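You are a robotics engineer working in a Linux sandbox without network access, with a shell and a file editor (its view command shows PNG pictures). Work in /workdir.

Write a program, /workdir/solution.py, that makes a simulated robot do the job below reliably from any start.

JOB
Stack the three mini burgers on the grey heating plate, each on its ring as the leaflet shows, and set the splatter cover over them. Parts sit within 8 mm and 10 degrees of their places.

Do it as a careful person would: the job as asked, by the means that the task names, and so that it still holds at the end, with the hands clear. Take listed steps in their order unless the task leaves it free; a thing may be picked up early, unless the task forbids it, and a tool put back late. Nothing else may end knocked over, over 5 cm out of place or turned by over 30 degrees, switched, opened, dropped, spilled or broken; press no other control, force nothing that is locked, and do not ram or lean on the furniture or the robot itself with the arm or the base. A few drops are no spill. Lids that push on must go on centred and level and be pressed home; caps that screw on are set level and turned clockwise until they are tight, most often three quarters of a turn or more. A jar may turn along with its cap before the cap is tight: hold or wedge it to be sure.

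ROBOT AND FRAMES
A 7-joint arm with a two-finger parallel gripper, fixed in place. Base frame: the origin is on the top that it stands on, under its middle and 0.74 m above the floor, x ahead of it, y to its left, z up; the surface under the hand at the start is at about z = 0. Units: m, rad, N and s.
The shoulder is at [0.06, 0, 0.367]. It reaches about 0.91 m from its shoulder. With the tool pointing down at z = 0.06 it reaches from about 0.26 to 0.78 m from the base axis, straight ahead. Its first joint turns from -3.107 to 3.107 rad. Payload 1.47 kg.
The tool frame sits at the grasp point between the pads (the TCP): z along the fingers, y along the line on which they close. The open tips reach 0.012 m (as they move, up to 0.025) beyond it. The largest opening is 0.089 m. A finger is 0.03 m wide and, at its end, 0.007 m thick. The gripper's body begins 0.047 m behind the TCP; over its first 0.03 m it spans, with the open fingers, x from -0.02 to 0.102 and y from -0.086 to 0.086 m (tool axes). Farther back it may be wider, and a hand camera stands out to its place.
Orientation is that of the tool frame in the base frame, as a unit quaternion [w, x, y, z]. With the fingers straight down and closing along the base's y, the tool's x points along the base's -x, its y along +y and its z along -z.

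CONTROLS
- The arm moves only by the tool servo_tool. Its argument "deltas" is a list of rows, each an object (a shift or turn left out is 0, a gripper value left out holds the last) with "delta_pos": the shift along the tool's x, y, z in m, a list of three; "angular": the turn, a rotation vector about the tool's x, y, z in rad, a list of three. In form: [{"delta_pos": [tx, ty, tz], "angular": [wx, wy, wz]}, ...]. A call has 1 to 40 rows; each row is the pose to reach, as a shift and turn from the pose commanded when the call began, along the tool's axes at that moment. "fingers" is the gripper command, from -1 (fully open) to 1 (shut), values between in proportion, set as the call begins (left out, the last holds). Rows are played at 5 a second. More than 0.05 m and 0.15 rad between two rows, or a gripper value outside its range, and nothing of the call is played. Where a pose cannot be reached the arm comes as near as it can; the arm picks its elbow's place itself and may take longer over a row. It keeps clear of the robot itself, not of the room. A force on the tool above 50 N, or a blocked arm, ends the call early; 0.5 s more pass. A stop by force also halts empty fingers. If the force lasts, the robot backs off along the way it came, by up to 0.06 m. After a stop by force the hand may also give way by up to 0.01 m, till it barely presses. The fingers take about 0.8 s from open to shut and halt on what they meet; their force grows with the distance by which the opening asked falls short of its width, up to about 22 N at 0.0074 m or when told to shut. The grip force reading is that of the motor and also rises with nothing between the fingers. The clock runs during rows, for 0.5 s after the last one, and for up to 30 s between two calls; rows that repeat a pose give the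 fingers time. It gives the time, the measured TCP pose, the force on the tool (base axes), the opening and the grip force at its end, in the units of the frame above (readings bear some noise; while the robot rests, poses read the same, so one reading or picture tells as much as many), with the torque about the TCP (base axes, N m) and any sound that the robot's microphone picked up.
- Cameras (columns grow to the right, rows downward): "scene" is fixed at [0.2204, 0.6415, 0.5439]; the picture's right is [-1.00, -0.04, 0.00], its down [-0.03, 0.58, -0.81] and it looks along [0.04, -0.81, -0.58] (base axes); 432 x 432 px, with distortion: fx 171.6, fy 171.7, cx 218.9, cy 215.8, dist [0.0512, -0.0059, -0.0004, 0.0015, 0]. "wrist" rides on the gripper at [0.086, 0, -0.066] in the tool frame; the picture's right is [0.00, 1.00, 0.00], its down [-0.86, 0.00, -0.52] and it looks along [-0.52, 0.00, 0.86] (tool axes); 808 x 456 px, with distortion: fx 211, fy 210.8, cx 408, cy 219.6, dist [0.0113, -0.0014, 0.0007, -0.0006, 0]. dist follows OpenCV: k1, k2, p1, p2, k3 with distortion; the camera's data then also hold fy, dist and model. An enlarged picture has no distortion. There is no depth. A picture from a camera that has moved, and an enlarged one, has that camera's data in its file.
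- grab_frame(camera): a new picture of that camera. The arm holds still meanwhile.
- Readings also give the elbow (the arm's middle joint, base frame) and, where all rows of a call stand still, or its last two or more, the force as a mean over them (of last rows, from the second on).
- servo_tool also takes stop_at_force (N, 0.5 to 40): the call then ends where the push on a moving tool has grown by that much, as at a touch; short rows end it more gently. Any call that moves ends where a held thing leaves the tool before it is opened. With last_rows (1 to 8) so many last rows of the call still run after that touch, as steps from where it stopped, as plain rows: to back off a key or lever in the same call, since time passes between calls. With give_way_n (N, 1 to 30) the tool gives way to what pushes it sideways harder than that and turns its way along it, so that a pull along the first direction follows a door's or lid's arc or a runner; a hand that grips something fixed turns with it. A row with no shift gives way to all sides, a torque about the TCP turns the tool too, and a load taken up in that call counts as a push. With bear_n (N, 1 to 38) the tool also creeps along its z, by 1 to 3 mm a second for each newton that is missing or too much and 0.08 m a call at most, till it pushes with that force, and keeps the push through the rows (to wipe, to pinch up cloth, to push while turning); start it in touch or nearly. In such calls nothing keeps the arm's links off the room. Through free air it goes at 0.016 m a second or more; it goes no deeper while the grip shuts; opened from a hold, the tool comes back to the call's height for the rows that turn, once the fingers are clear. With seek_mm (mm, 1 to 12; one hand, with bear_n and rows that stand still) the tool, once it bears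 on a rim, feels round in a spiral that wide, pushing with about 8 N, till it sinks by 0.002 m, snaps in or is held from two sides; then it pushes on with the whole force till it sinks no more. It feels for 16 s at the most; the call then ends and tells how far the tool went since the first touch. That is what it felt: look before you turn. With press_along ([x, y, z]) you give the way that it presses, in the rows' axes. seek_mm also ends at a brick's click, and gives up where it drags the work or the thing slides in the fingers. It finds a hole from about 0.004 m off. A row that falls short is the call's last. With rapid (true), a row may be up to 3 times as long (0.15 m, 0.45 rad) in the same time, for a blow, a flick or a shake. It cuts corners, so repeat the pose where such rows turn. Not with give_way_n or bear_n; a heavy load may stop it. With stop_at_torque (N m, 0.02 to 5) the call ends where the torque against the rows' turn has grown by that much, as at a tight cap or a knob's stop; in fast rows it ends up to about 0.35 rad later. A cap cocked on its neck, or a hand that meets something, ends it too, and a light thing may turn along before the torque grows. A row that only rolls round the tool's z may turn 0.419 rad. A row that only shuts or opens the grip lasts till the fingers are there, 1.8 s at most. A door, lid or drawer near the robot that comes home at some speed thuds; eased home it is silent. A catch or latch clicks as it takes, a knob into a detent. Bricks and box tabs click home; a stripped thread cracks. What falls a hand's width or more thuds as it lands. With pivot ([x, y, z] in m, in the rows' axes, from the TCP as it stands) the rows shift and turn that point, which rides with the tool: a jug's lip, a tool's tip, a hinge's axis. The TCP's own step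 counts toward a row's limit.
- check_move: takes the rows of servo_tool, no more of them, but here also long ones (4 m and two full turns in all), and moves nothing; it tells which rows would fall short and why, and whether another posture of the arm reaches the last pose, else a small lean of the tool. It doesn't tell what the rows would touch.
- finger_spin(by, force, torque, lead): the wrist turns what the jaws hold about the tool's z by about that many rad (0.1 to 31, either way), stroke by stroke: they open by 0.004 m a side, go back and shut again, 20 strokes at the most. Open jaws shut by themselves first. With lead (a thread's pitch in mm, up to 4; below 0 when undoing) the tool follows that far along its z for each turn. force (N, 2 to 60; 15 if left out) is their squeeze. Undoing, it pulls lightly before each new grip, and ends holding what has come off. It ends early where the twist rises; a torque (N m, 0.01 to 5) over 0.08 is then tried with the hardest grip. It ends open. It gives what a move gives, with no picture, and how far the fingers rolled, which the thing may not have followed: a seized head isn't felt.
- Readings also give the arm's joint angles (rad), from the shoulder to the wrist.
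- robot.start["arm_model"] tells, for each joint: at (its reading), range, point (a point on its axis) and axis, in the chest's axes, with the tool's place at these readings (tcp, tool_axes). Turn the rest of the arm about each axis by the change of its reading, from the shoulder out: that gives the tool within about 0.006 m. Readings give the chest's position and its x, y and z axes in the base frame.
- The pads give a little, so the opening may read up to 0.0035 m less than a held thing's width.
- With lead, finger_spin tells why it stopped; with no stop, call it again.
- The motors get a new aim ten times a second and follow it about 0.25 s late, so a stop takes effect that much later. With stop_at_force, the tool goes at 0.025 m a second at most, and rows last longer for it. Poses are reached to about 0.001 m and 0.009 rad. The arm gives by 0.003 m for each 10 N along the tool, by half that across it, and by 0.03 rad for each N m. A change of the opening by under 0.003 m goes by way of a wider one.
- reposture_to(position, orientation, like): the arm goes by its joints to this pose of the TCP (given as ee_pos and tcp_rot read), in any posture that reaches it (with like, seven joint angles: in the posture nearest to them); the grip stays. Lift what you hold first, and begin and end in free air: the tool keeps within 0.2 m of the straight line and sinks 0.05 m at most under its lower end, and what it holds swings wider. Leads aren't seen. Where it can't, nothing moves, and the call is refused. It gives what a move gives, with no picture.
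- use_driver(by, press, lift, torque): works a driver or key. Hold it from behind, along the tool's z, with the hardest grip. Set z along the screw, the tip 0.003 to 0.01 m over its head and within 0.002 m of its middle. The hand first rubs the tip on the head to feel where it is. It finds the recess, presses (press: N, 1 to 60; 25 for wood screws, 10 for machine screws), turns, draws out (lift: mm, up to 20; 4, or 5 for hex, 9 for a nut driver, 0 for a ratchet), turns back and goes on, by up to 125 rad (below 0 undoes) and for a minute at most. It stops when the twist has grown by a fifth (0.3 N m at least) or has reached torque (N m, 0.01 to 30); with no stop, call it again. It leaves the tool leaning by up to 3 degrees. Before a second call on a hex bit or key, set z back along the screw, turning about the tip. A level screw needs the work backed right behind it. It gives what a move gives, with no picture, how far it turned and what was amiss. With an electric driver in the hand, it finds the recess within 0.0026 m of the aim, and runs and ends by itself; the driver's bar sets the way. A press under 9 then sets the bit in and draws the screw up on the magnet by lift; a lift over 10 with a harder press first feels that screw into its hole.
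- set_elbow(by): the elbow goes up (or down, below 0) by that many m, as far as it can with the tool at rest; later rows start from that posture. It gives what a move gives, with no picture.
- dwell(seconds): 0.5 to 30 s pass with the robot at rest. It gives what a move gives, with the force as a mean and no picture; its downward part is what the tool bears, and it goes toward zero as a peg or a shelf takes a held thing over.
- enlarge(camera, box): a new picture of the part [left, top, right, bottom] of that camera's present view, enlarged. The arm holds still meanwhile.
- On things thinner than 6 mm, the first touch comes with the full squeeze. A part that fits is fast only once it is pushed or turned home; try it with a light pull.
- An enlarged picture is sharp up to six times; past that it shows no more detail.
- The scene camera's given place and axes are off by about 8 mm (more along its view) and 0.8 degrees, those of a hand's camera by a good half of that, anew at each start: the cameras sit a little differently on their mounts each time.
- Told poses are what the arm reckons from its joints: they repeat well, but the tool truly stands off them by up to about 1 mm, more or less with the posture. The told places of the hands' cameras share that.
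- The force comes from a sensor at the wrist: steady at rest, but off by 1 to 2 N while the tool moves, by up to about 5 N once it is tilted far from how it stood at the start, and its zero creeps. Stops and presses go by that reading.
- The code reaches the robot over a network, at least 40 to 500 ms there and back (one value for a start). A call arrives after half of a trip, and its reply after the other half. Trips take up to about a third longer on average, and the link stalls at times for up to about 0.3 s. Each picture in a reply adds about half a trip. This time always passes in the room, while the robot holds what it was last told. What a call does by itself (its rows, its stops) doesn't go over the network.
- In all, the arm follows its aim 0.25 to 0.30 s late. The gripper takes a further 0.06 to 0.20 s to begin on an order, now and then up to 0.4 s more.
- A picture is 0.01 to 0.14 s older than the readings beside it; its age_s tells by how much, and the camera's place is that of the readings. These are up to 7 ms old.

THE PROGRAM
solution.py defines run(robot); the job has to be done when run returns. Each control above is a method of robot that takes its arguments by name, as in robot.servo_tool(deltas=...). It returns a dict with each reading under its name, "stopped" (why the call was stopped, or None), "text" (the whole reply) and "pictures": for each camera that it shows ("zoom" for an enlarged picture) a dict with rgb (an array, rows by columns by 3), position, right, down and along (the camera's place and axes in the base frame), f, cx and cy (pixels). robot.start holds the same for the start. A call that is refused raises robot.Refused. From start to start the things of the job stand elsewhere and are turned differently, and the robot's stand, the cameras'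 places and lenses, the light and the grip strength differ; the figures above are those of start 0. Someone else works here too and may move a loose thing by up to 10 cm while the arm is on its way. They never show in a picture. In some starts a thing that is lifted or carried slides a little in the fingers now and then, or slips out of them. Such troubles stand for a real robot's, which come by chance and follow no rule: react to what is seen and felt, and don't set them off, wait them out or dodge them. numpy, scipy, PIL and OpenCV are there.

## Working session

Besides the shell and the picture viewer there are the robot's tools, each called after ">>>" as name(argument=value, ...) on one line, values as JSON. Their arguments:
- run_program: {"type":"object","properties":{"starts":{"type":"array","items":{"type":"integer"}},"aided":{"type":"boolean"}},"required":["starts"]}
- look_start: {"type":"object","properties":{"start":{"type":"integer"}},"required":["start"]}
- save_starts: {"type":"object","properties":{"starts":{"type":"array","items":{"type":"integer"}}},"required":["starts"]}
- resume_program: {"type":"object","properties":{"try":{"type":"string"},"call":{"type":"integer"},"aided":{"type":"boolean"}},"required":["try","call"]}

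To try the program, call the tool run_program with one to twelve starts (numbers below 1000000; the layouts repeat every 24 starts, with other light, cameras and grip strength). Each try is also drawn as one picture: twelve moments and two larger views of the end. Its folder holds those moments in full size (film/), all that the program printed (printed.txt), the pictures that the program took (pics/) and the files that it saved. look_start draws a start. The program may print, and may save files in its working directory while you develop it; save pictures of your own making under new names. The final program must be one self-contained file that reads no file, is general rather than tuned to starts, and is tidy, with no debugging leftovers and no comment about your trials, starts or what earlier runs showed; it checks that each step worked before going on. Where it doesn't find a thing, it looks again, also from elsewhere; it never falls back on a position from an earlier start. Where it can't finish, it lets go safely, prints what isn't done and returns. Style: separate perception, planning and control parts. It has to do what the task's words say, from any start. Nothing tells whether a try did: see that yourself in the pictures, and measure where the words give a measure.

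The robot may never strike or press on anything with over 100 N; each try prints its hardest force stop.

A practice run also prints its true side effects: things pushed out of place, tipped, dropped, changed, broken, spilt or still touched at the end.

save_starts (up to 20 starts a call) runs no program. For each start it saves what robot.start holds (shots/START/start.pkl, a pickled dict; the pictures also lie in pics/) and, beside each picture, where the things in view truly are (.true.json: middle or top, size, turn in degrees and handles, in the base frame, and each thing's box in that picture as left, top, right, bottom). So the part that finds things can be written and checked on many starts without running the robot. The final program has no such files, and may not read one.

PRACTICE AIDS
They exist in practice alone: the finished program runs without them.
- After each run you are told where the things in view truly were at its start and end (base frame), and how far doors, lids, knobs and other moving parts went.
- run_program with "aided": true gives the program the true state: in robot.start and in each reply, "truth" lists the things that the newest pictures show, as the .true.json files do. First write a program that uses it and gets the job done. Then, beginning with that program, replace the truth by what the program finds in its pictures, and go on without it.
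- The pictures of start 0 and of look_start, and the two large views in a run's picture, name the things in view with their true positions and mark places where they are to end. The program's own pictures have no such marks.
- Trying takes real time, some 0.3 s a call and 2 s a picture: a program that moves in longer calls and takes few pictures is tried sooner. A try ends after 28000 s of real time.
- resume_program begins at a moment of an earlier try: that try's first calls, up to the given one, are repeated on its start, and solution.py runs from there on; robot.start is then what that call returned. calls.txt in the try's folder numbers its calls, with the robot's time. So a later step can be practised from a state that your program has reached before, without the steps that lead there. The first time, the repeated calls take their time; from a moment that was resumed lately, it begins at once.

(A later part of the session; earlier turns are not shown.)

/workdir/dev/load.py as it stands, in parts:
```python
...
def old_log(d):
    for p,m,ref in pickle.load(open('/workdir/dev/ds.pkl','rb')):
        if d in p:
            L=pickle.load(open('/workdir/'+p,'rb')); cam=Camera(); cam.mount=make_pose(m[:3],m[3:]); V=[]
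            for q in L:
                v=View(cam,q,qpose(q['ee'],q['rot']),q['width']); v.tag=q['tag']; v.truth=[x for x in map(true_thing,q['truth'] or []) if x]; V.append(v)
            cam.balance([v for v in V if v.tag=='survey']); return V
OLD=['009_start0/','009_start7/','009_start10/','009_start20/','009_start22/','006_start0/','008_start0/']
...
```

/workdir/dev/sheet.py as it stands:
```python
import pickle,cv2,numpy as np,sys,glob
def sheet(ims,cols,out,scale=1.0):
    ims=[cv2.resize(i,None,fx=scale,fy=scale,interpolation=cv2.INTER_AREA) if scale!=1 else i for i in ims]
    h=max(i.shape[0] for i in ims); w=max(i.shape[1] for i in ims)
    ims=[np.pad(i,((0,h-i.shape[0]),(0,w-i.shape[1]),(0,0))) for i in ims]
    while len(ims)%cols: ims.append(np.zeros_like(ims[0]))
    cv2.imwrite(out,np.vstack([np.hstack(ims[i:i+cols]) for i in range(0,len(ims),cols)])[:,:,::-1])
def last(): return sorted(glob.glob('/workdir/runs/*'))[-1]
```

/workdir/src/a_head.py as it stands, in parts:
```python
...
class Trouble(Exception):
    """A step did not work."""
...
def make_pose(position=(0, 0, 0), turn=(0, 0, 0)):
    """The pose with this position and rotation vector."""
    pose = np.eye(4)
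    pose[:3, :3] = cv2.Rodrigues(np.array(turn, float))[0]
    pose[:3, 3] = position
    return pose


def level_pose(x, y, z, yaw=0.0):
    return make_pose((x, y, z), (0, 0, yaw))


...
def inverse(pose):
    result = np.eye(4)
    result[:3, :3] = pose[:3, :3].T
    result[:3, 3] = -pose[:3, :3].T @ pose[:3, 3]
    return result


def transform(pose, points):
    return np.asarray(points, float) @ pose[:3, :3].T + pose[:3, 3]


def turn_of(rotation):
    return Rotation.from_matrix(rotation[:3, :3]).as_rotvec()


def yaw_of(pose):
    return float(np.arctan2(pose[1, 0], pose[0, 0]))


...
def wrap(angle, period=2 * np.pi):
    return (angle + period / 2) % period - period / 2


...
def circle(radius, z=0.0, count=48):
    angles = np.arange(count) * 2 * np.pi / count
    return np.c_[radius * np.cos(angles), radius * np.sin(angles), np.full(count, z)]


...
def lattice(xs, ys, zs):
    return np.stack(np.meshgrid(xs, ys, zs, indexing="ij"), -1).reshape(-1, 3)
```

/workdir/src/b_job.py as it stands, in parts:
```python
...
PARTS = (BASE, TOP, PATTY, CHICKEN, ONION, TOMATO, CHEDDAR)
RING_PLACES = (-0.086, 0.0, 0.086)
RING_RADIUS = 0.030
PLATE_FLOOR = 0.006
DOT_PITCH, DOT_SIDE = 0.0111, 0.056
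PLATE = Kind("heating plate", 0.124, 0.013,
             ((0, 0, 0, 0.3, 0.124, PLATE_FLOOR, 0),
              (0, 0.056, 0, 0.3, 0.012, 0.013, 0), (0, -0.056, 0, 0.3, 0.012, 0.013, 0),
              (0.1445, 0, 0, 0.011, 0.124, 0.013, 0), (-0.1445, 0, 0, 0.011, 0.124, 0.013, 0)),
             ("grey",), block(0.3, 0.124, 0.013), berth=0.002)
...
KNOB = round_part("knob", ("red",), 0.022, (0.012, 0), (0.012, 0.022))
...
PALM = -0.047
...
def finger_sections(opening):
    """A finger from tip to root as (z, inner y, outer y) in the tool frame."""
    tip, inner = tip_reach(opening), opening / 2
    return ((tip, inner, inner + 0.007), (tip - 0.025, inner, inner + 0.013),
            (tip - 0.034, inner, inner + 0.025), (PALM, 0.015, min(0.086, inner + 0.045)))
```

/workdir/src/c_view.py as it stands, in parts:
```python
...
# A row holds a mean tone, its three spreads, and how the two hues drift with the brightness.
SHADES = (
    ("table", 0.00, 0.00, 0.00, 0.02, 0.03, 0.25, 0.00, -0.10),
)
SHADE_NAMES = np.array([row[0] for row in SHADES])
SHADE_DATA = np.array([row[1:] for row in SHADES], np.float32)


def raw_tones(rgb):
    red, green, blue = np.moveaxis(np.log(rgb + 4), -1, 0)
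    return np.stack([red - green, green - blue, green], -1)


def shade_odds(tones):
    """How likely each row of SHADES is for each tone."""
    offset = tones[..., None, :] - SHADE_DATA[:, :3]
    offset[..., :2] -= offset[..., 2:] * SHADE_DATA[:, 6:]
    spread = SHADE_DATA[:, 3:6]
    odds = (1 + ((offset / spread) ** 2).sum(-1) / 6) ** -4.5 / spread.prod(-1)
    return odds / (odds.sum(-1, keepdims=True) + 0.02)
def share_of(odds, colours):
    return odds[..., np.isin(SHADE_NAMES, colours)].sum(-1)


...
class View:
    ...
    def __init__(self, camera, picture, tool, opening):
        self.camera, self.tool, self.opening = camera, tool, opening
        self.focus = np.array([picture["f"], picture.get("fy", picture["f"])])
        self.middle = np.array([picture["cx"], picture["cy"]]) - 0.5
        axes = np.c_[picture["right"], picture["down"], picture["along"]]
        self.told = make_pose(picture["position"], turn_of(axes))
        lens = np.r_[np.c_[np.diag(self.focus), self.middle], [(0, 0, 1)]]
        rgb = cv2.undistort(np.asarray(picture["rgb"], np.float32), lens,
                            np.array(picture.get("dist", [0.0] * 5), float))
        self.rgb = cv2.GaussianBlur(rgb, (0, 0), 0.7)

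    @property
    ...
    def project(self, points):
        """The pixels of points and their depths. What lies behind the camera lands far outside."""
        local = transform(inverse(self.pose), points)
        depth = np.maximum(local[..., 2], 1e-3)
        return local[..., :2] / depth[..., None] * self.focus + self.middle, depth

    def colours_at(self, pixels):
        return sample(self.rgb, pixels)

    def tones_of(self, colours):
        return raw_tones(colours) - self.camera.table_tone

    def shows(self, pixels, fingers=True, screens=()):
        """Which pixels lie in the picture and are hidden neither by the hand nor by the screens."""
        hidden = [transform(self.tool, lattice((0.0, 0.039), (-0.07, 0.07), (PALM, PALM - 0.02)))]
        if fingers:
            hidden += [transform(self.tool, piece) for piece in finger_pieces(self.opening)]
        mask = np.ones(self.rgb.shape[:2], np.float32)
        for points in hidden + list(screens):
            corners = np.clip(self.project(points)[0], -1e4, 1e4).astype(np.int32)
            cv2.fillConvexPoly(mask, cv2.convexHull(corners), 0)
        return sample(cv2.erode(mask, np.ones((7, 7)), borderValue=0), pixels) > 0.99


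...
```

View /workdir/dev/a.png

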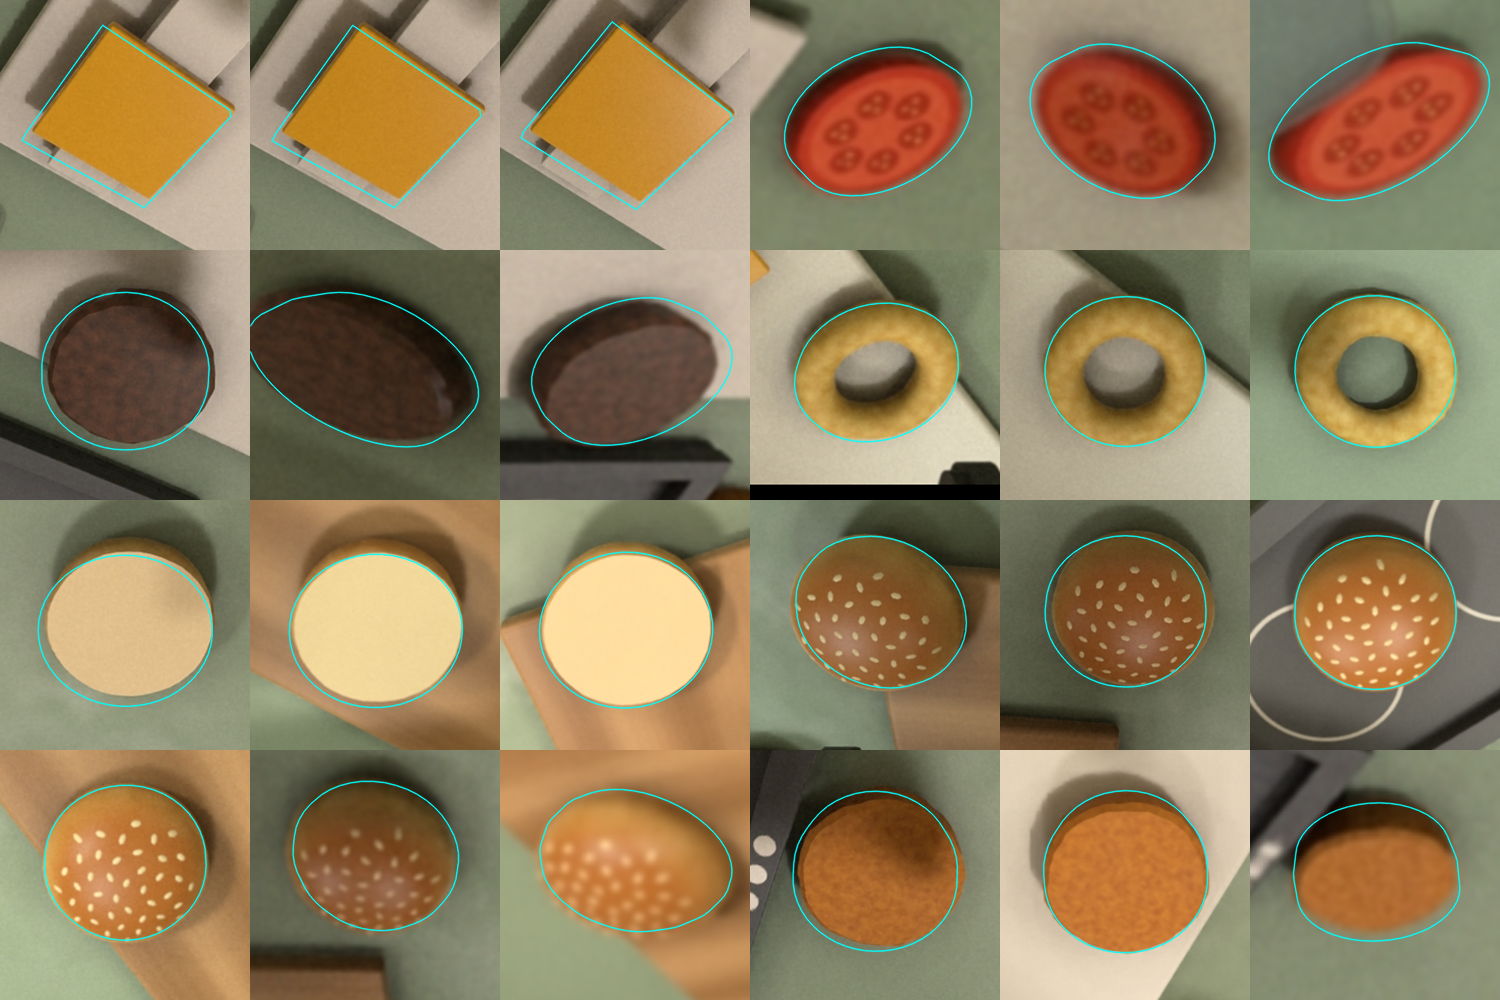

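View /workdir/dev/b.png

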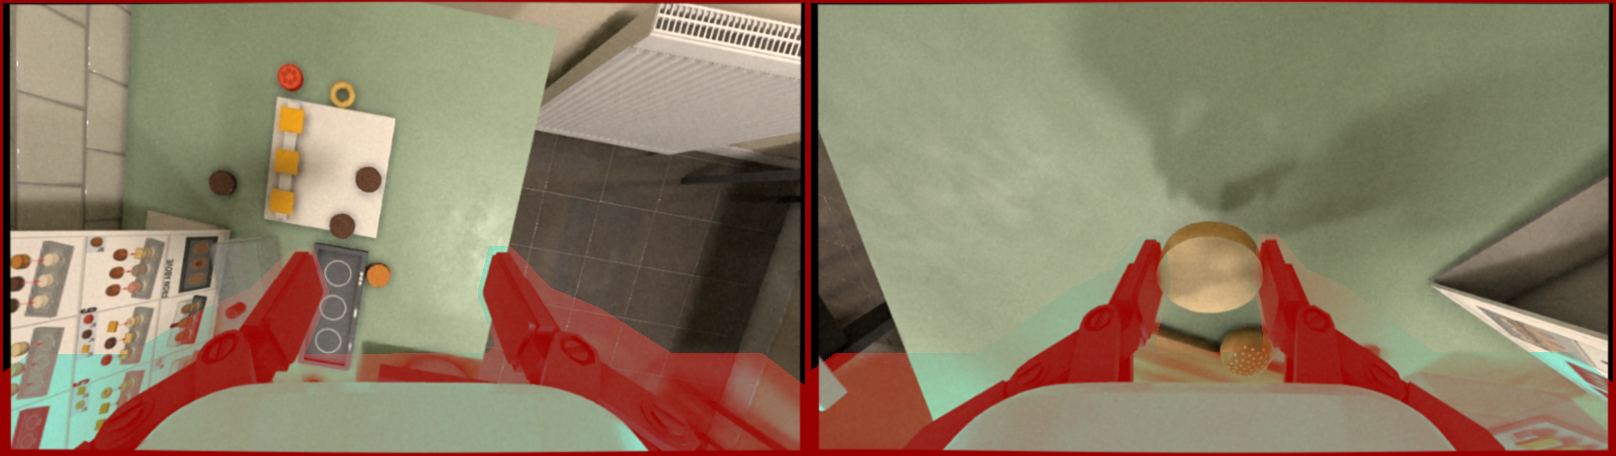

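```bash
cd /workdir; python - <<'E'
s=open('src/c_view.py').read()
a=s.index('SHADES = ('); b=s.index('SHADE_NAMES')
s=s[:a]+'''SHADES = (
    ("table", 0.00, 0.00, -0.05, 0.02, 0.03, 0.25, 0.00, -0.10),
    ("veiled table", 0.04, -0.09, -0.10, 0.015, 0.025, 0.15, 0.00, 0.00),
    ("grey", 0.10, -0.19, -0.40, 0.015, 0.03, 0.25, 0.00, 0.00),
    ("white", 0.14, -0.11, 0.25, 0.02, 0.03, 0.30, -0.02, -0.07),
    ("wood", 0.34, 0.12, -0.25, 0.035, 0.06, 0.22, 0.00, -0.10),
    ("crumb", 0.19, 0.08, 0.30, 0.025, 0.03, 0.22, 0.00, -0.12),
    ("crust", 0.46, 0.31, -0.20, 0.06, 0.12, 0.20, 0.00, -0.30),
    ("crust", 0.34, 0.48, -0.55, 0.05, 0.10, 0.25, 0.00, -0.20),
    ("breading", 0.55, 0.55, -0.25, 0.025, 0.06, 0.30, 0.00, -0.25),
    ("beef", 0.38, 0.03, -0.80, 0.06, 0.09, 0.30, -0.10, -0.20),
    ("batter", 0.29, 0.42, 0.00, 0.025, 0.07, 0.20, -0.03, -0.30),
    ("cheese", 0.42, 1.10, 0.00, 0.04, 0.22, 0.25, 0.00, 0.00),
    ("tomato", 0.99, 0.28, -0.70, 0.09, 0.08, 0.25, -0.10, -0.10),
    ("red", 1.07, -0.02, -0.87, 0.10, 0.06, 0.25, -0.10, 0.00),
    ("black", 0.10, -0.05, -1.70, 0.05, 0.10, 0.35, 0.00, 0.00),
)
'''+s[b:]
s=s.replace('''        rgb = cv2.undistort(np.asarray(picture["rgb"], np.float32), lens,
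                            np.array(picture.get("dist", [0.0] * 5), float))
        self.rgb = cv2.GaussianBlur(rgb, (0, 0), 0.7)
''','''        distortion = np.array(picture.get("dist", [0.0] * 5), float)
        rgb = np.asarray(picture["rgb"], np.float32)
        self.rgb = cv2.GaussianBlur(cv2.undistort(rgb, lens, distortion), (0, 0), 0.7)
        self.frame = cv2.undistort(np.ones_like(rgb[..., 0]), lens, distortion)
''')
s=s.replace("lattice((0.0, 0.039), (-0.07, 0.07), (PALM, PALM - 0.02))","lattice((0.0, 0.034), (-0.055, 0.055), (PALM, PALM - 0.02))")
s=s.replace("mask = np.ones(self.rgb.shape[:2], np.float32)","mask = self.frame.copy()")
open('src/c_view.py','w').write(s)
s=open('src/b_job.py').read()
s=s.replace("min(0.086, inner + 0.045)","inner + 0.04")
open('src/b_job.py','w').write(s)
E
cat > src/d_fit.py <<'E'


# =============================================================================
# Perception: fitting outlines
# =============================================================================

STRIDE = 0.5        # pixels between the samples on a search line
TONE_STEPS = (0.04, 0.06, 0.15)


@dataclass
class Edges:
    """Points on a model, and where a view shows them along their search lines."""
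    view: View
    points: np.ndarray
    pixels: np.ndarray
    normals: np.ndarray
    noise: np.ndarray
    sought: int

    def errors(self, pose):
        seen = self.view.project(transform(pose, self.points))[0]
        return ((seen - self.pixels) * self.normals).sum(1) / self.noise


@dataclass
class Fit:
    pose: np.ndarray
    support: float      # the share of the outline in sight that lies on a fitting edge
    sight: float        # the share of the outline that is in sight
    cost: float


def silhouette(view, kind, pose, count):
    """Evenly spread points on the outline that a view has of a thing, and their outward normals."""
    pixels = view.project(transform(pose, kind.outline))[0]
    loop = cv2.convexHull(pixels.astype(np.float32), returnPoints=False).ravel()
    corners = kind.outline[np.r_[loop, loop[0]]]
    sides = np.diff(pixels[np.r_[loop, loop[0]]], axis=0)
    ends = np.r_[0, np.cumsum(np.linalg.norm(np.diff(corners, axis=0), axis=1))]
    along = (np.arange(count) + 0.5) / count * ends[-1]
    points = np.stack([np.interp(along, ends, axis) for axis in corners.T], -1)
    sides = sides[np.searchsorted(ends, along) - 1]
    return points, sides[:, ::-1] * (1, -1) / np.linalg.norm(sides, axis=1)[:, None]


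def line_colours(view, pixels, normals, offsets):
    """The colours along the search lines, each the mean of three lines side by side."""
    lines = pixels[:, None] + offsets[:, None] * normals[:, None]
    across = (normals[:, ::-1] * (1, -1))[:, None]
    return sum(view.colours_at(lines + step * across) for step in (-1, 0, 1)) / 3


def common_shift(scores, offsets, normals, reach):
    """How far each line's edge lies out under the one shift of the picture that scores best."""
    steps = np.linspace(-reach, reach, 21)
    shifts = lattice(steps, steps, [0])[:, :2]
    outs = shifts[np.linalg.norm(shifts, axis=1) <= reach] @ normals.T
    columns = np.rint((outs - offsets[0]) / STRIDE).astype(int)
    return outs[scores[np.arange(len(normals)), columns].sum(1).argmax()]


def find_edges(view, kind, pose, reach, count, screens):
    """Searches across a thing's expected outline for where its colours end."""
    points, normals = silhouette(view, kind, pose, count)
    pixels, depth = view.project(transform(pose, points))
    between_fingers = abs(transform(inverse(view.tool), transform(pose, points))[:, 1]).max() \
        < view.opening / 2 + 0.006
    clear = view.shows(pixels[None], not between_fingers, screens)[0]
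    points, normals, pixels, depth = points[clear], normals[clear], pixels[clear], depth[clear]
    if len(points) < 6:
        return Edges(view, points[:0], pixels[:0], normals[:0], depth[:0], 0)
    scale = view.focus[0] / np.median(depth)
    reach, band = max(2.0, reach * scale), int(max(2.5, 0.003 * scale) / STRIDE)
    half = int(reach / STRIDE) + band + 3
    offsets = np.arange(-half, half + 1) * STRIDE
    colours = line_colours(view, pixels, normals, offsets)
    tones = view.tones_of(colours)
    share = cv2.blur(share_of(shade_odds(tones), kind.colours), (band, 1))
    inside, outside = np.roll(share, band // 2 + 2, 1), np.roll(share, -(band // 2 + 2), 1)
    contrast = np.linalg.norm((np.roll(tones, 2, 1) - np.roll(tones, -2, 1)) / TONE_STEPS, axis=2)
    scores = np.clip(inside - outside + inside * contrast / (contrast + 2), 0, None)
    scores[:, np.abs(offsets) > reach] = 0
    expected = common_shift(scores, offsets, normals, reach)
    best = (scores / (1 + ((offsets - expected[:, None]) / (0.6 * reach)) ** 2)).argmax(1)
    found = offsets[best]
    change = np.linalg.norm(np.gradient(colours, axis=1), axis=2)
    for _ in range(3):
        weights = (change * np.exp(-((offsets - found[:, None]) / 2.0) ** 2)) ** 2 + 1e-9
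        found = weights @ offsets / weights.sum(1)
    good = scores[np.arange(len(best)), best] > 0.4
    noise = 0.3 + 0.0003 * view.focus[0] / depth
    return Edges(view, points[good], (pixels + found[:, None] * normals)[good], normals[good],
                 noise[good], len(points))


def soften(errors):
    """Residuals that give far outliers little say, and a row of like edges less than its count."""
    return 0.5 * np.arcsinh(errors)


def fit_outline(views, kind, guess, spread, reach=0.008, screens=()):
    """The pose near a guess at which a thing's outline fits the views best.

    spread tells how far the guess may be off, along and about its own axes.
    """
    count = 64 if kind in PARTS or kind is KNOB else 160
    spread, step = np.array(spread), np.zeros(6)

    def pose_at(step):
        return guess @ make_pose(step[:3] * spread[:3], step[3:] * spread[3:])

    def errors(step):
        pose = pose_at(step)
        return np.concatenate([each.errors(pose) for each in edges])

    for narrowing in (1, 0.6, 0.3):
        edges = [find_edges(view, kind, pose_at(step), max(0.002, reach * narrowing), count, screens)
                 for view in views]
        step = least_squares(lambda step: np.r_[soften(errors(step)), step], step,
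                             method="lm", diff_step=None, xtol=1e-3, ftol=1e-3).x
    left = errors(step)
    sought = max(1, sum(each.sought for each in edges))
    misfit = np.minimum(left ** 2, 6).sum() + 6 * (sought - len(left))
    return Fit(pose_at(step), float((np.abs(left) < 2).sum() / sought), sought / count / len(views),
               float(misfit / sought * 20 + step @ step))


def find_rings(view, plate, reach):
    """Searches across the plate's rings for their pale lines."""
    unit = np.tile(circle(1.0), (len(RING_PLACES), 1))
    points = unit * RING_RADIUS + np.repeat(RING_PLACES, len(unit) // 3)[:, None] * (1, 0, 0)
    points[:, 2] = PLATE_FLOOR
    pixels, depth = view.project(transform(plate, points))
    outward = view.project(transform(plate, points + reach * unit))[0] - pixels
    tangents = view.project(transform(plate, points + 1e-4 * np.cross(unit, (0, 0, 1))))[0] - pixels
    normals = tangents[:, ::-1] * (1, -1) / (np.linalg.norm(tangents, axis=1)[:, None] + 1e-9)
    offsets = np.linspace(-1, 1, 41)
    colours = view.colours_at(pixels[:, None] + offsets[:, None] * outward[:, None])
    light = colours.mean(2)
    ground, peak = np.maximum(light[:, 0], light[:, -1]), light.max(1)
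    weights = np.clip(light - (ground + peak)[:, None] / 2, 1e-9, None)
    found = pixels + (weights @ offsets / weights.sum(1))[:, None] * outward
    on_plate = share_of(shade_odds(view.tones_of(colours[:, [0, -1]])), PLATE.colours).min(1) > 0.3
    clear = view.shows(pixels[None])[0]
    good = clear & on_plate & (peak > 1.25 * ground)
    return Edges(view, points[good], found[good], normals[good], np.full(good.sum(), 0.25),
                 int(clear.sum()))


def fit_plate(views, guess, calibrate):
    """The plate's pose from its rings and outline; with calibrate, also the camera's true mount."""
    camera = views[0].camera
    spread = np.array([0.02, 0.02, 0.1] + ([0.005] * 3 + [0.008] * 3 if calibrate else []))
    step = np.zeros(len(spread))

    def apply(step):
        x, y, yaw, *mount = step * spread
        if calibrate:
            camera.mount = make_pose(mount[:3], mount[3:])
        return guess @ level_pose(x, y, 0, yaw)

    def residuals(step):
        pose = apply(step)
        return np.concatenate([soften(each.errors(pose)) for each in rings]
                              + [0.4 * soften(each.errors(pose)) for each in outlines] + [step])

    for reach in (0.02, 0.012, 0.008, 0.005, 0.004, 0.003):
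        pose = apply(step)
        rings = [find_rings(view, pose, reach) for view in views if reach < 0.01]
        outlines = [find_edges(view, PLATE, pose, reach, 160, ()) for view in views]
        step = least_squares(residuals, step, method="lm", xtol=1e-4, ftol=1e-4).x
    pose = apply(step)
    left = np.concatenate([each.errors(pose) for each in outlines])
    sought = max(1, sum(each.sought for each in outlines))
    return Fit(pose, float((np.abs(left) < 3).sum() / sought), sought / 160 / len(views), 0.0)


def read_dots(views, plate):
    """The plate's pose with x running from the ring with one dot to the ring with three."""
    def lightness(end, side):
        dots = lattice(end * RING_PLACES[-1] + np.array([-DOT_PITCH, DOT_PITCH]),
                       [side * DOT_SIDE], [PLATE.height])
        values = []
        for view in views:
            pixels = view.project(transform(plate, dots))[0][None]
            tones = view.tones_of(view.colours_at(pixels))[view.shows(pixels)]
            values += list(share_of(shade_odds(tones), ("white",)) * (tones[:, 2] > -0.4))
        return np.mean(values) if values else 0.0

    ahead, behind = (max(lightness(end, side) for side in (-1, 1)) for end in (1, -1))
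    if abs(ahead - behind) < 0.25:
        raise Trouble("the plate's dots cannot be read")
    return plate if ahead > behind else plate @ level_pose(0, 0, 0, np.pi)
E
cat > /tmp/v.py <<'E'
exec(open('/workdir/dev/load.py').read())
rs=np.random.default_rng(0); M={}
for d in OLD[:5]:
    V=old_log(d); C=[v for v in V if v.tag=='calib']; cam=C[0].camera; m0=cam.mount.copy(); cam.mount=np.eye(4)
    pl=[t for v in V for t in v.truth if t.kind is PLATE][0]
    t0=time.time(); f=fit_plate(C,pl.pose@level_pose(*rs.normal(0,.007,2),0,rs.normal(0,.04)+np.pi*rs.integers(2)),True)
    P=read_dots(C,f.pose); M[d]=cam.mount
    print(d,time.time()-t0,f.support,f.sight,P[:2,3]-pl.pose[:2,3],np.degrees(wrap(yaw_of(P)-yaw_of(pl.pose))),'\n  ',cam.mount[:3,3],turn_of(cam.mount),'\n  ',m0[:3,3],turn_of(m0))
    E={}
    for v in V:
        for t in v.truth:
            if t.kind in PARTS and t.tilt==0 and v.tag!='survey' and np.linalg.norm(v.pose[:3,3]-t.centre)<0.3:
                f=fit_outline([v],t.kind,t.pose@make_pose([*rs.normal(0,.003,2),0]),[.01,.01,.0003,.003,.003,.1])
                if f.sight>0.8: E.setdefault(t.kind.name,[]).append(np.r_[(f.pose[:2,3]-t.pose[:2,3])*1000,f.support])
    for k,e in E.items(): print('    ',k,np.array(e).round(1).tolist())
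E
python /tmp/v.py
```

```text
009_start0/ 0.23762059211730957 0.9473684210526315 0.9203125 [ 0.0003 -0.0001] -0.962918419885 
   [0.0043 0.0039 0.0014] [-0.0055 -0.0096  0.0072] 
   [0.0043 0.0038 0.0015] [-0.0055 -0.0098  0.0076]
     chicken fillet [[0.8, 2.7, 0.8], [0.1, 0.1, 1.0], [0.4, -0.3, 0.9]]
     bun base [[2.0, 1.9, 1.0]]
     bun top [[1.3, -3.4, 1.0]]
     patty [[-3.1, -0.0, 0.9], [-1.4, -1.3, 1.0]]
     cheddar square [[-0.9, 0.2, 0.8], [0.3, 0.3, 0.6], [1.5, -0.1, 0.5], [1.2, 0.5, 1.0]]
     tomato slice [[-1.1, 0.9, 0.9]]
009_start7/ 0.2509627342224121 0.8589951377633711 0.9640625 [0.0008 0.0003] -0.6824545211416879 
   [-0.0029 -0.006   0.0026] [ 0.0034 -0.0069 -0.0042] 
   [-0.0028 -0.0061  0.0027] [ 0.0031 -0.0073 -0.0044]
     patty [[0.0, 0.6, 1.0], [0.3, 0.4, 1.0], [0.4, 0.4, 0.9], [2.1, 0.6, 1.0]]
     bun top [[0.9, 0.1, 1.0], [-0.5, 0.6, 1.0], [-0.3, 2.1, 1.0], [0.8, 0.3, 1.0], [-0.1, 0.2, 0.9]]
     bun base [[1.8, -0.5, 1.0], [0.8, 0.2, 1.0], [0.0, 0.6, 1.0], [1.3, -0.2, 1.0], [0.8, 1.2, 1.0]]
009_start10/ 0.2398390769958496 0.9133333333333333 0.9375 [-0.     -0.0007] 0.06987596187808938 
   [ 0.0033  0.0026 -0.0024] [-0.0002 -0.0015 -0.0027] 
   [ 0.0033  0.0025 -0.0023] [-0.0005 -0.0017 -0.0026]
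     bun base [[0.2, 0.7, 1.0], [-0.9, 0.4, 1.0], [0.3, 0.9, 1.0], [0.8, 0.4, 1.0]]
     bun top [[-0.3, 0.3, 1.0], [0.1, 0.8, 0.8], [-0.7, 0.2, 0.8]]
     onion ring [[-1.0, 0.1, 1.0], [-0.7, -0.2, 1.0]]
009_start20/ 0.2471907138824463 0.8975206611570248 0.9453125 [-0.0003  0.0004] 0.3521366486795997 
   [-0.0026  0.0004 -0.002 ] [-0.0017 -0.001  -0.0049] 
   [-0.0027  0.0003 -0.0019] [-0.0017 -0.0007 -0.0046]
     bun base [[-0.3, 0.1, 1.0], [0.2, 0.1, 1.0], [-0.0, 0.0, 1.0], [-0.1, 1.7, 1.0], [0.8, 0.9, 1.0], [0.1, 0.5, 1.0], [0.1, 0.5, 1.0]]
     bun top [[3.4, 0.3, 0.6], [0.3, -0.3, 0.9], [3.5, 2.0, 0.5]]
     cheddar square [[0.0, 0.5, 0.9], [-0.1, 0.6, 1.0], [0.2, 0.1, 0.9], [-0.2, -0.1, 1.0], [-0.1, -0.1, 0.8], [-0.5, 0.4, 0.6]]
     tomato slice [[0.1, -0.0, 0.9], [0.4, -0.3, 0.8]]
     onion ring [[-0.3, 0.1, 1.0], [0.4, 0.1, 1.0], [0.0, 0.1, 1.0], [0.9, -0.4, 1.0]]
009_start22/ 0.24493026733398438 0.8945634266886326 0.9484375 [-0.0006 -0.0007] 0.6847591202179156 
   [-0.0051 -0.0028  0.0083] [-0.0035 -0.0015 -0.004 ] 
   [-0.0052 -0.0028  0.0084] [-0.0031 -0.0012 -0.0032]
     bun base [[0.2, -0.6, 0.8], [0.4, -0.5, 0.4], [-2.3, -0.4, 1.0], [-1.0, -0.4, 1.0], [0.4, 0.1, 0.9]]
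     patty [[-0.1, -0.7, 1.0]]
     chicken fillet [[0.0, 1.1, 1.0], [0.1, -0.1, 1.0]]
     cheddar square [[-1.2, 0.2, 0.9], [-2.2, -0.3, 0.5], [-1.2, 0.1, 0.6]]
     onion ring [[-1.7, -0.3, 0.8]]
```

```bash
cd /workdir; cat > /tmp/v.py <<'E'
exec(open('/workdir/dev/load.py').read())
for d in [OLD[0],OLD[5],OLD[6]]:
    V=old_log(d)
    for v in V:
        for t in v.truth:
            if t.kind in PARTS and t.tilt==0 and v.tag not in('survey','held') and np.linalg.norm(v.pose[:3,3]-t.centre)<0.22:
                f=fit_outline([v],t.kind,t.pose,[.01,.01,.0003,.003,.003,.1])
                e=f.pose[:3,3]-t.pose[:3,3]
                if f.sight>0.8: print(d[:4],v.tag[:8].ljust(8),t.kind.name[:8].ljust(8),t.centre[:2],'yaw %.2f z %.3f'%(yaw_of(v.tool),v.tool[2,3]),(e*1000).round(1)[:2],'tool',(v.tool[:3,:3].T@e*1000).round(1)[:2],round(f.support,2))
E
python /tmp/v.py
```

```text
009_ near min bun base [0.201 0.058] yaw 1.39 z 0.135 [2.  1.9] tool [2.3 1.7] 1.0
009_ near chi patty    [ 0.276 -0.401] yaw 0.10 z 0.134 [-1.4 -1.3] tool [-1.5  1.1] 0.97
009_ near chi chicken  [ 0.178 -0.3  ] yaw 0.10 z 0.134 [0.3 0.1] tool [ 0.3 -0.1] 0.94
009_ nearz ch chicken  [ 0.178 -0.3  ] yaw -1.50 z 0.135 [ 0.4 -0.3] tool [ 0.4 -0.3] 0.94
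009_ near che cheddar  [ 0.414 -0.52 ] yaw 0.33 z 0.134 [0.3 0.4] tool [ 0.4 -0.2] 0.64
009_ near che cheddar  [ 0.414 -0.432] yaw 0.33 z 0.134 [ 1.6 -0.1] tool [1.4 0.6] 0.48
009_ nearz ch cheddar  [ 0.414 -0.52 ] yaw -1.28 z 0.135 [1.2 0.5] tool [-0.2 -1.3] 0.98
006_ base     bun base [0.524 0.268] yaw 0.52 z 0.091 [3.1 0. ] tool [2.7 1.5] 1.0
006_ basez    bun base [0.524 0.268] yaw 0.52 z 0.091 [3.3 0.2] tool [3.  1.4] 0.83
006_ top      bun top  [0.433 0.026] yaw 0.07 z 0.090 [ 1.4 -2.4] tool [1.3 2.5] 1.0
006_ topz     bun top  [0.433 0.026] yaw 0.07 z 0.090 [ 1.6 -2.5] tool [1.4 2.6] 0.98
006_ chicken  chicken  [ 0.178 -0.3  ] yaw -1.20 z 0.090 [-1.3 -2.3] tool [1.6 2.1] 0.94
006_ chickenz chicken  [ 0.178 -0.3  ] yaw -1.20 z 0.090 [-1.1 -2.3] tool [1.7 1.8] 0.95
006_ patty    patty    [ 0.234 -0.513] yaw -1.08 z 0.089 [-0.1  0.9] tool [-0.8 -0.3] 0.84
006_ patty    patty    [ 0.276 -0.401] yaw -1.08 z 0.089 [-0.5 -3.4] tool [2.7 2. ] 0.88
006_ pattyz   patty    [ 0.276 -0.401] yaw -1.08 z 0.089 [-0.7 -3.3] tool [2.5 2.2] 0.92
006_ cheese   cheddar  [ 0.414 -0.52 ] yaw -0.88 z 0.090 [-2.8  0.5] tool [-2.2  1.9] 0.47
006_ cheese   cheddar  [ 0.414 -0.432] yaw -0.88 z 0.090 [-1.8 -3.8] tool [1.8 3.8] 0.48
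006_ cheesez  cheddar  [ 0.414 -0.432] yaw -0.88 z 0.090 [-1.3 -3.6] tool [1.9 3.3] 0.53
006_ onion    patty    [ 0.558 -0.449] yaw -0.91 z 0.093 [-4.3 -5.9] tool [2. 7.] 0.88
006_ onion    cheddar  [ 0.414 -0.52 ] yaw -0.91 z 0.093 [-2.9 -0.7] tool [-1.3  2.7] 0.48
006_ onion    cheddar  [ 0.414 -0.432] yaw -0.91 z 0.093 [-1.1 -2.9] tool [1.6 2.7] 0.53
006_ onionz   cheddar  [ 0.414 -0.432] yaw -0.91 z 0.093 [-0.5 -3.8] tool [2.7 2.7] 0.56
006_ tomato   patty    [ 0.558 -0.449] yaw -0.91 z 0.093 [-4.  -5.8] tool [2.1 6.7] 0.91
006_ tomato   cheddar  [ 0.414 -0.52 ] yaw -0.91 z 0.093 [-2.7 -0.6] tool [-1.2  2.5] 0.48
006_ tomato   cheddar  [ 0.414 -0.432] yaw -0.91 z 0.093 [-1.  -2.8] tool [1.6 2.5] 0.48
006_ tomatoz  cheddar  [ 0.414 -0.432] yaw -0.91 z 0.093 [ 0.1 -3.6] tool [2.9 2.2] 0.5
008_ hover    bun base [0.524 0.268] yaw 0.50 z 0.090 [0.4 1.3] tool [ 1.  -0.9] 1.0
008_ around   bun base [0.524 0.268] yaw 0.50 z 0.024 [0.8 0.8] tool [ 1.1 -0.3] 1.0
008_ hover    bun top  [0.433 0.026] yaw 0.80 z 0.090 [-0. -0.] tool [-0.  0.] 1.0
008_ around   bun top  [0.433 0.026] yaw 0.79 z 0.023 [ 0.9 -0.4] tool [0.3 1. ] 0.89
008_ hover    chicken  [ 0.178 -0.3  ] yaw -1.57 z 0.090 [-0.1 -0.6] tool [0.6 0.1] 0.94
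008_ around   chicken  [ 0.178 -0.3  ] yaw -1.57 z 0.028 [-0.7 -1. ] tool [1.  0.7] 0.97
008_ hover    patty    [ 0.234 -0.513] yaw -1.20 z 0.090 [ 1.2 -1.1] tool [ 1.5 -0.7] 0.92
008_ hover    cheddar  [ 0.414 -0.52 ] yaw -1.20 z 0.090 [ 2.  -2.9] tool [ 3.5 -0.8] 1.0
008_ around   patty    [ 0.234 -0.513] yaw -1.20 z 0.035 [ 0.3 -1.4] tool [1.4 0.2] 0.97
008_ hover    cheddar  [ 0.414 -0.608] yaw -1.58 z 0.090 [-1.2  0.3] tool [-0.3  1.2] 1.0
008_ hover    cheddar  [ 0.414 -0.52 ] yaw -1.58 z 0.090 [0.4 0. ] tool [-0.  -0.4] 0.95
008_ hover    cheddar  [ 0.414 -0.432] yaw -1.58 z 0.090 [2.1 0.8] tool [-0.8 -2.1] 0.91
008_ around   patty    [ 0.234 -0.513] yaw -1.57 z 0.040 [5.8 0.1] tool [-0.1 -5.8] 0.86
008_ around   cheddar  [ 0.414 -0.52 ] yaw -1.57 z 0.040 [ 0.1 -0.6] tool [ 0.6 -0.1] 0.97
008_ around   cheddar  [ 0.414 -0.432] yaw -1.57 z 0.040 [ 1.9 -0. ] tool [ 0.  -1.9] 0.95
008_ hover    patty    [ 0.234 -0.513] yaw -1.20 z 0.091 [ 0.7 -0.1] tool [ 0.4 -0.6] 0.89
008_ hover    cheddar  [ 0.413 -0.519] yaw -1.20 z 0.091 [ 2.  -2.3] tool [ 2.8 -1. ] 1.0
008_ around   patty    [ 0.234 -0.513] yaw -1.20 z 0.034 [-0.  -0.6] tool [0.5 0.2] 0.94
008_ hover    cheddar  [ 0.413 -0.519] yaw -1.57 z 0.090 [-0.5  0.9] tool [-0.9  0.5] 1.0
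008_ hover    cheddar  [ 0.414 -0.432] yaw -1.57 z 0.090 [0.7 0.3] tool [-0.3 -0.7] 0.95
008_ around   patty    [ 0.558 -0.449] yaw -1.56 z 0.039 [ 0.8 -2.7] tool [ 2.7 -0.8] 0.89
008_ around   cheddar  [ 0.414 -0.432] yaw -1.56 z 0.039 [ 0.1 -0.2] tool [ 0.2 -0.1] 0.92
008_ ped      bun top  [0.432 0.025] yaw -0.01 z 0.120 [0.5 1.7] tool [ 0.4 -1.7] 1.0
008_ ped      patty    [ 0.276 -0.401] yaw -1.20 z 0.150 [ 0.9 -1. ] tool [ 1.2 -0.5] 0.88
```

```bash
cd /workdir; cat > /tmp/v.py <<'E'
exec(open('/workdir/dev/load.py').read())
print(np.load('dev/mount0.npy'))
for d,sel in [(OLD[5],lambda v:v.tag in('plate','cover','survey','pedestal')),(OLD[6],lambda v:v.tag in('survey',))]+[(d,lambda v:v.tag in('calib','survey')) for d in OLD[:5]]+[(d,lambda v:v.tag in('survey',)) for d in OLD[:5]]:
    V=old_log(d); C=[v for v in V if sel(v)]; cam=C[0].camera; cam.mount=np.eye(4)
    pl=[t for v in V for t in v.truth if t.kind is PLATE][0]
    f=fit_plate(C,pl.pose,True); P=f.pose
    print(d,len(C),round(f.support,2),P[:2,3]-pl.pose[:2,3],np.degrees(wrap(yaw_of(P)-yaw_of(pl.pose))).round(2),'  ',cam.mount[:3,3],turn_of(cam.mount))
E
python /tmp/v.py
```

```text
[ 0.0023  0.004  -0.0005 -0.0056  0.0014  0.0003]
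006_start0/ 10 0.67 [ 0.0002 -0.0022] -0.24    [ 0.0028  0.0046 -0.0005] [-0.0031  0.0003 -0.0013]
008_start0/ 5 0.72 [ 0.0007 -0.0007] -0.07    [0.0019 0.0035 0.0008] [-0.0053  0.003  -0.0021]
009_start0/ 9 0.9 [ 0.0003 -0.0002] -0.08    [0.0033 0.0038 0.0014] [-0.0056 -0.0029 -0.0066]
009_start7/ 9 0.75 [0.0008 0.0003] -0.53    [-0.003  -0.0059  0.0027] [ 0.004  -0.0061 -0.0066]
009_start10/ 9 0.88 [-0.     -0.0007] 0.01    [ 0.0032  0.0028 -0.0024] [ 0.0005 -0.0015 -0.0016]
009_start20/ 9 0.84 [-0.0003  0.0004] 0.16    [-0.0025  0.0003 -0.002 ] [-0.0018 -0.0021 -0.0017]
009_start22/ 9 0.81 [-0.0006 -0.0007] 0.42    [-0.0052 -0.0029  0.0084] [-0.0036 -0.0019  0.0006]
009_start0/ 5 0.86 [-0.0002 -0.0001] -0.07    [0.0027 0.0038 0.0009] [-0.0057  0.002  -0.0031]
009_start7/ 5 0.65 [ 0.0021 -0.0011] -0.92    [-0.0011 -0.0063  0.0008] [ 0.0065 -0.0032  0.0008]
009_start10/ 5 0.81 [0.0002 0.0005] -0.03    [ 0.0018  0.0025 -0.0016] [-0.0016 -0.0004 -0.0024]
009_start20/ 5 0.79 [0.0008 0.0037] 0.39    [-0.0018 -0.0017 -0.0039] [ 0.0009 -0.0066  0.0017]
009_start22/ 5 0.79 [0.0006 0.0009] 0.28    [-0.0034 -0.0025  0.003 ] [ 0.0038 -0.0045  0.0038]
```

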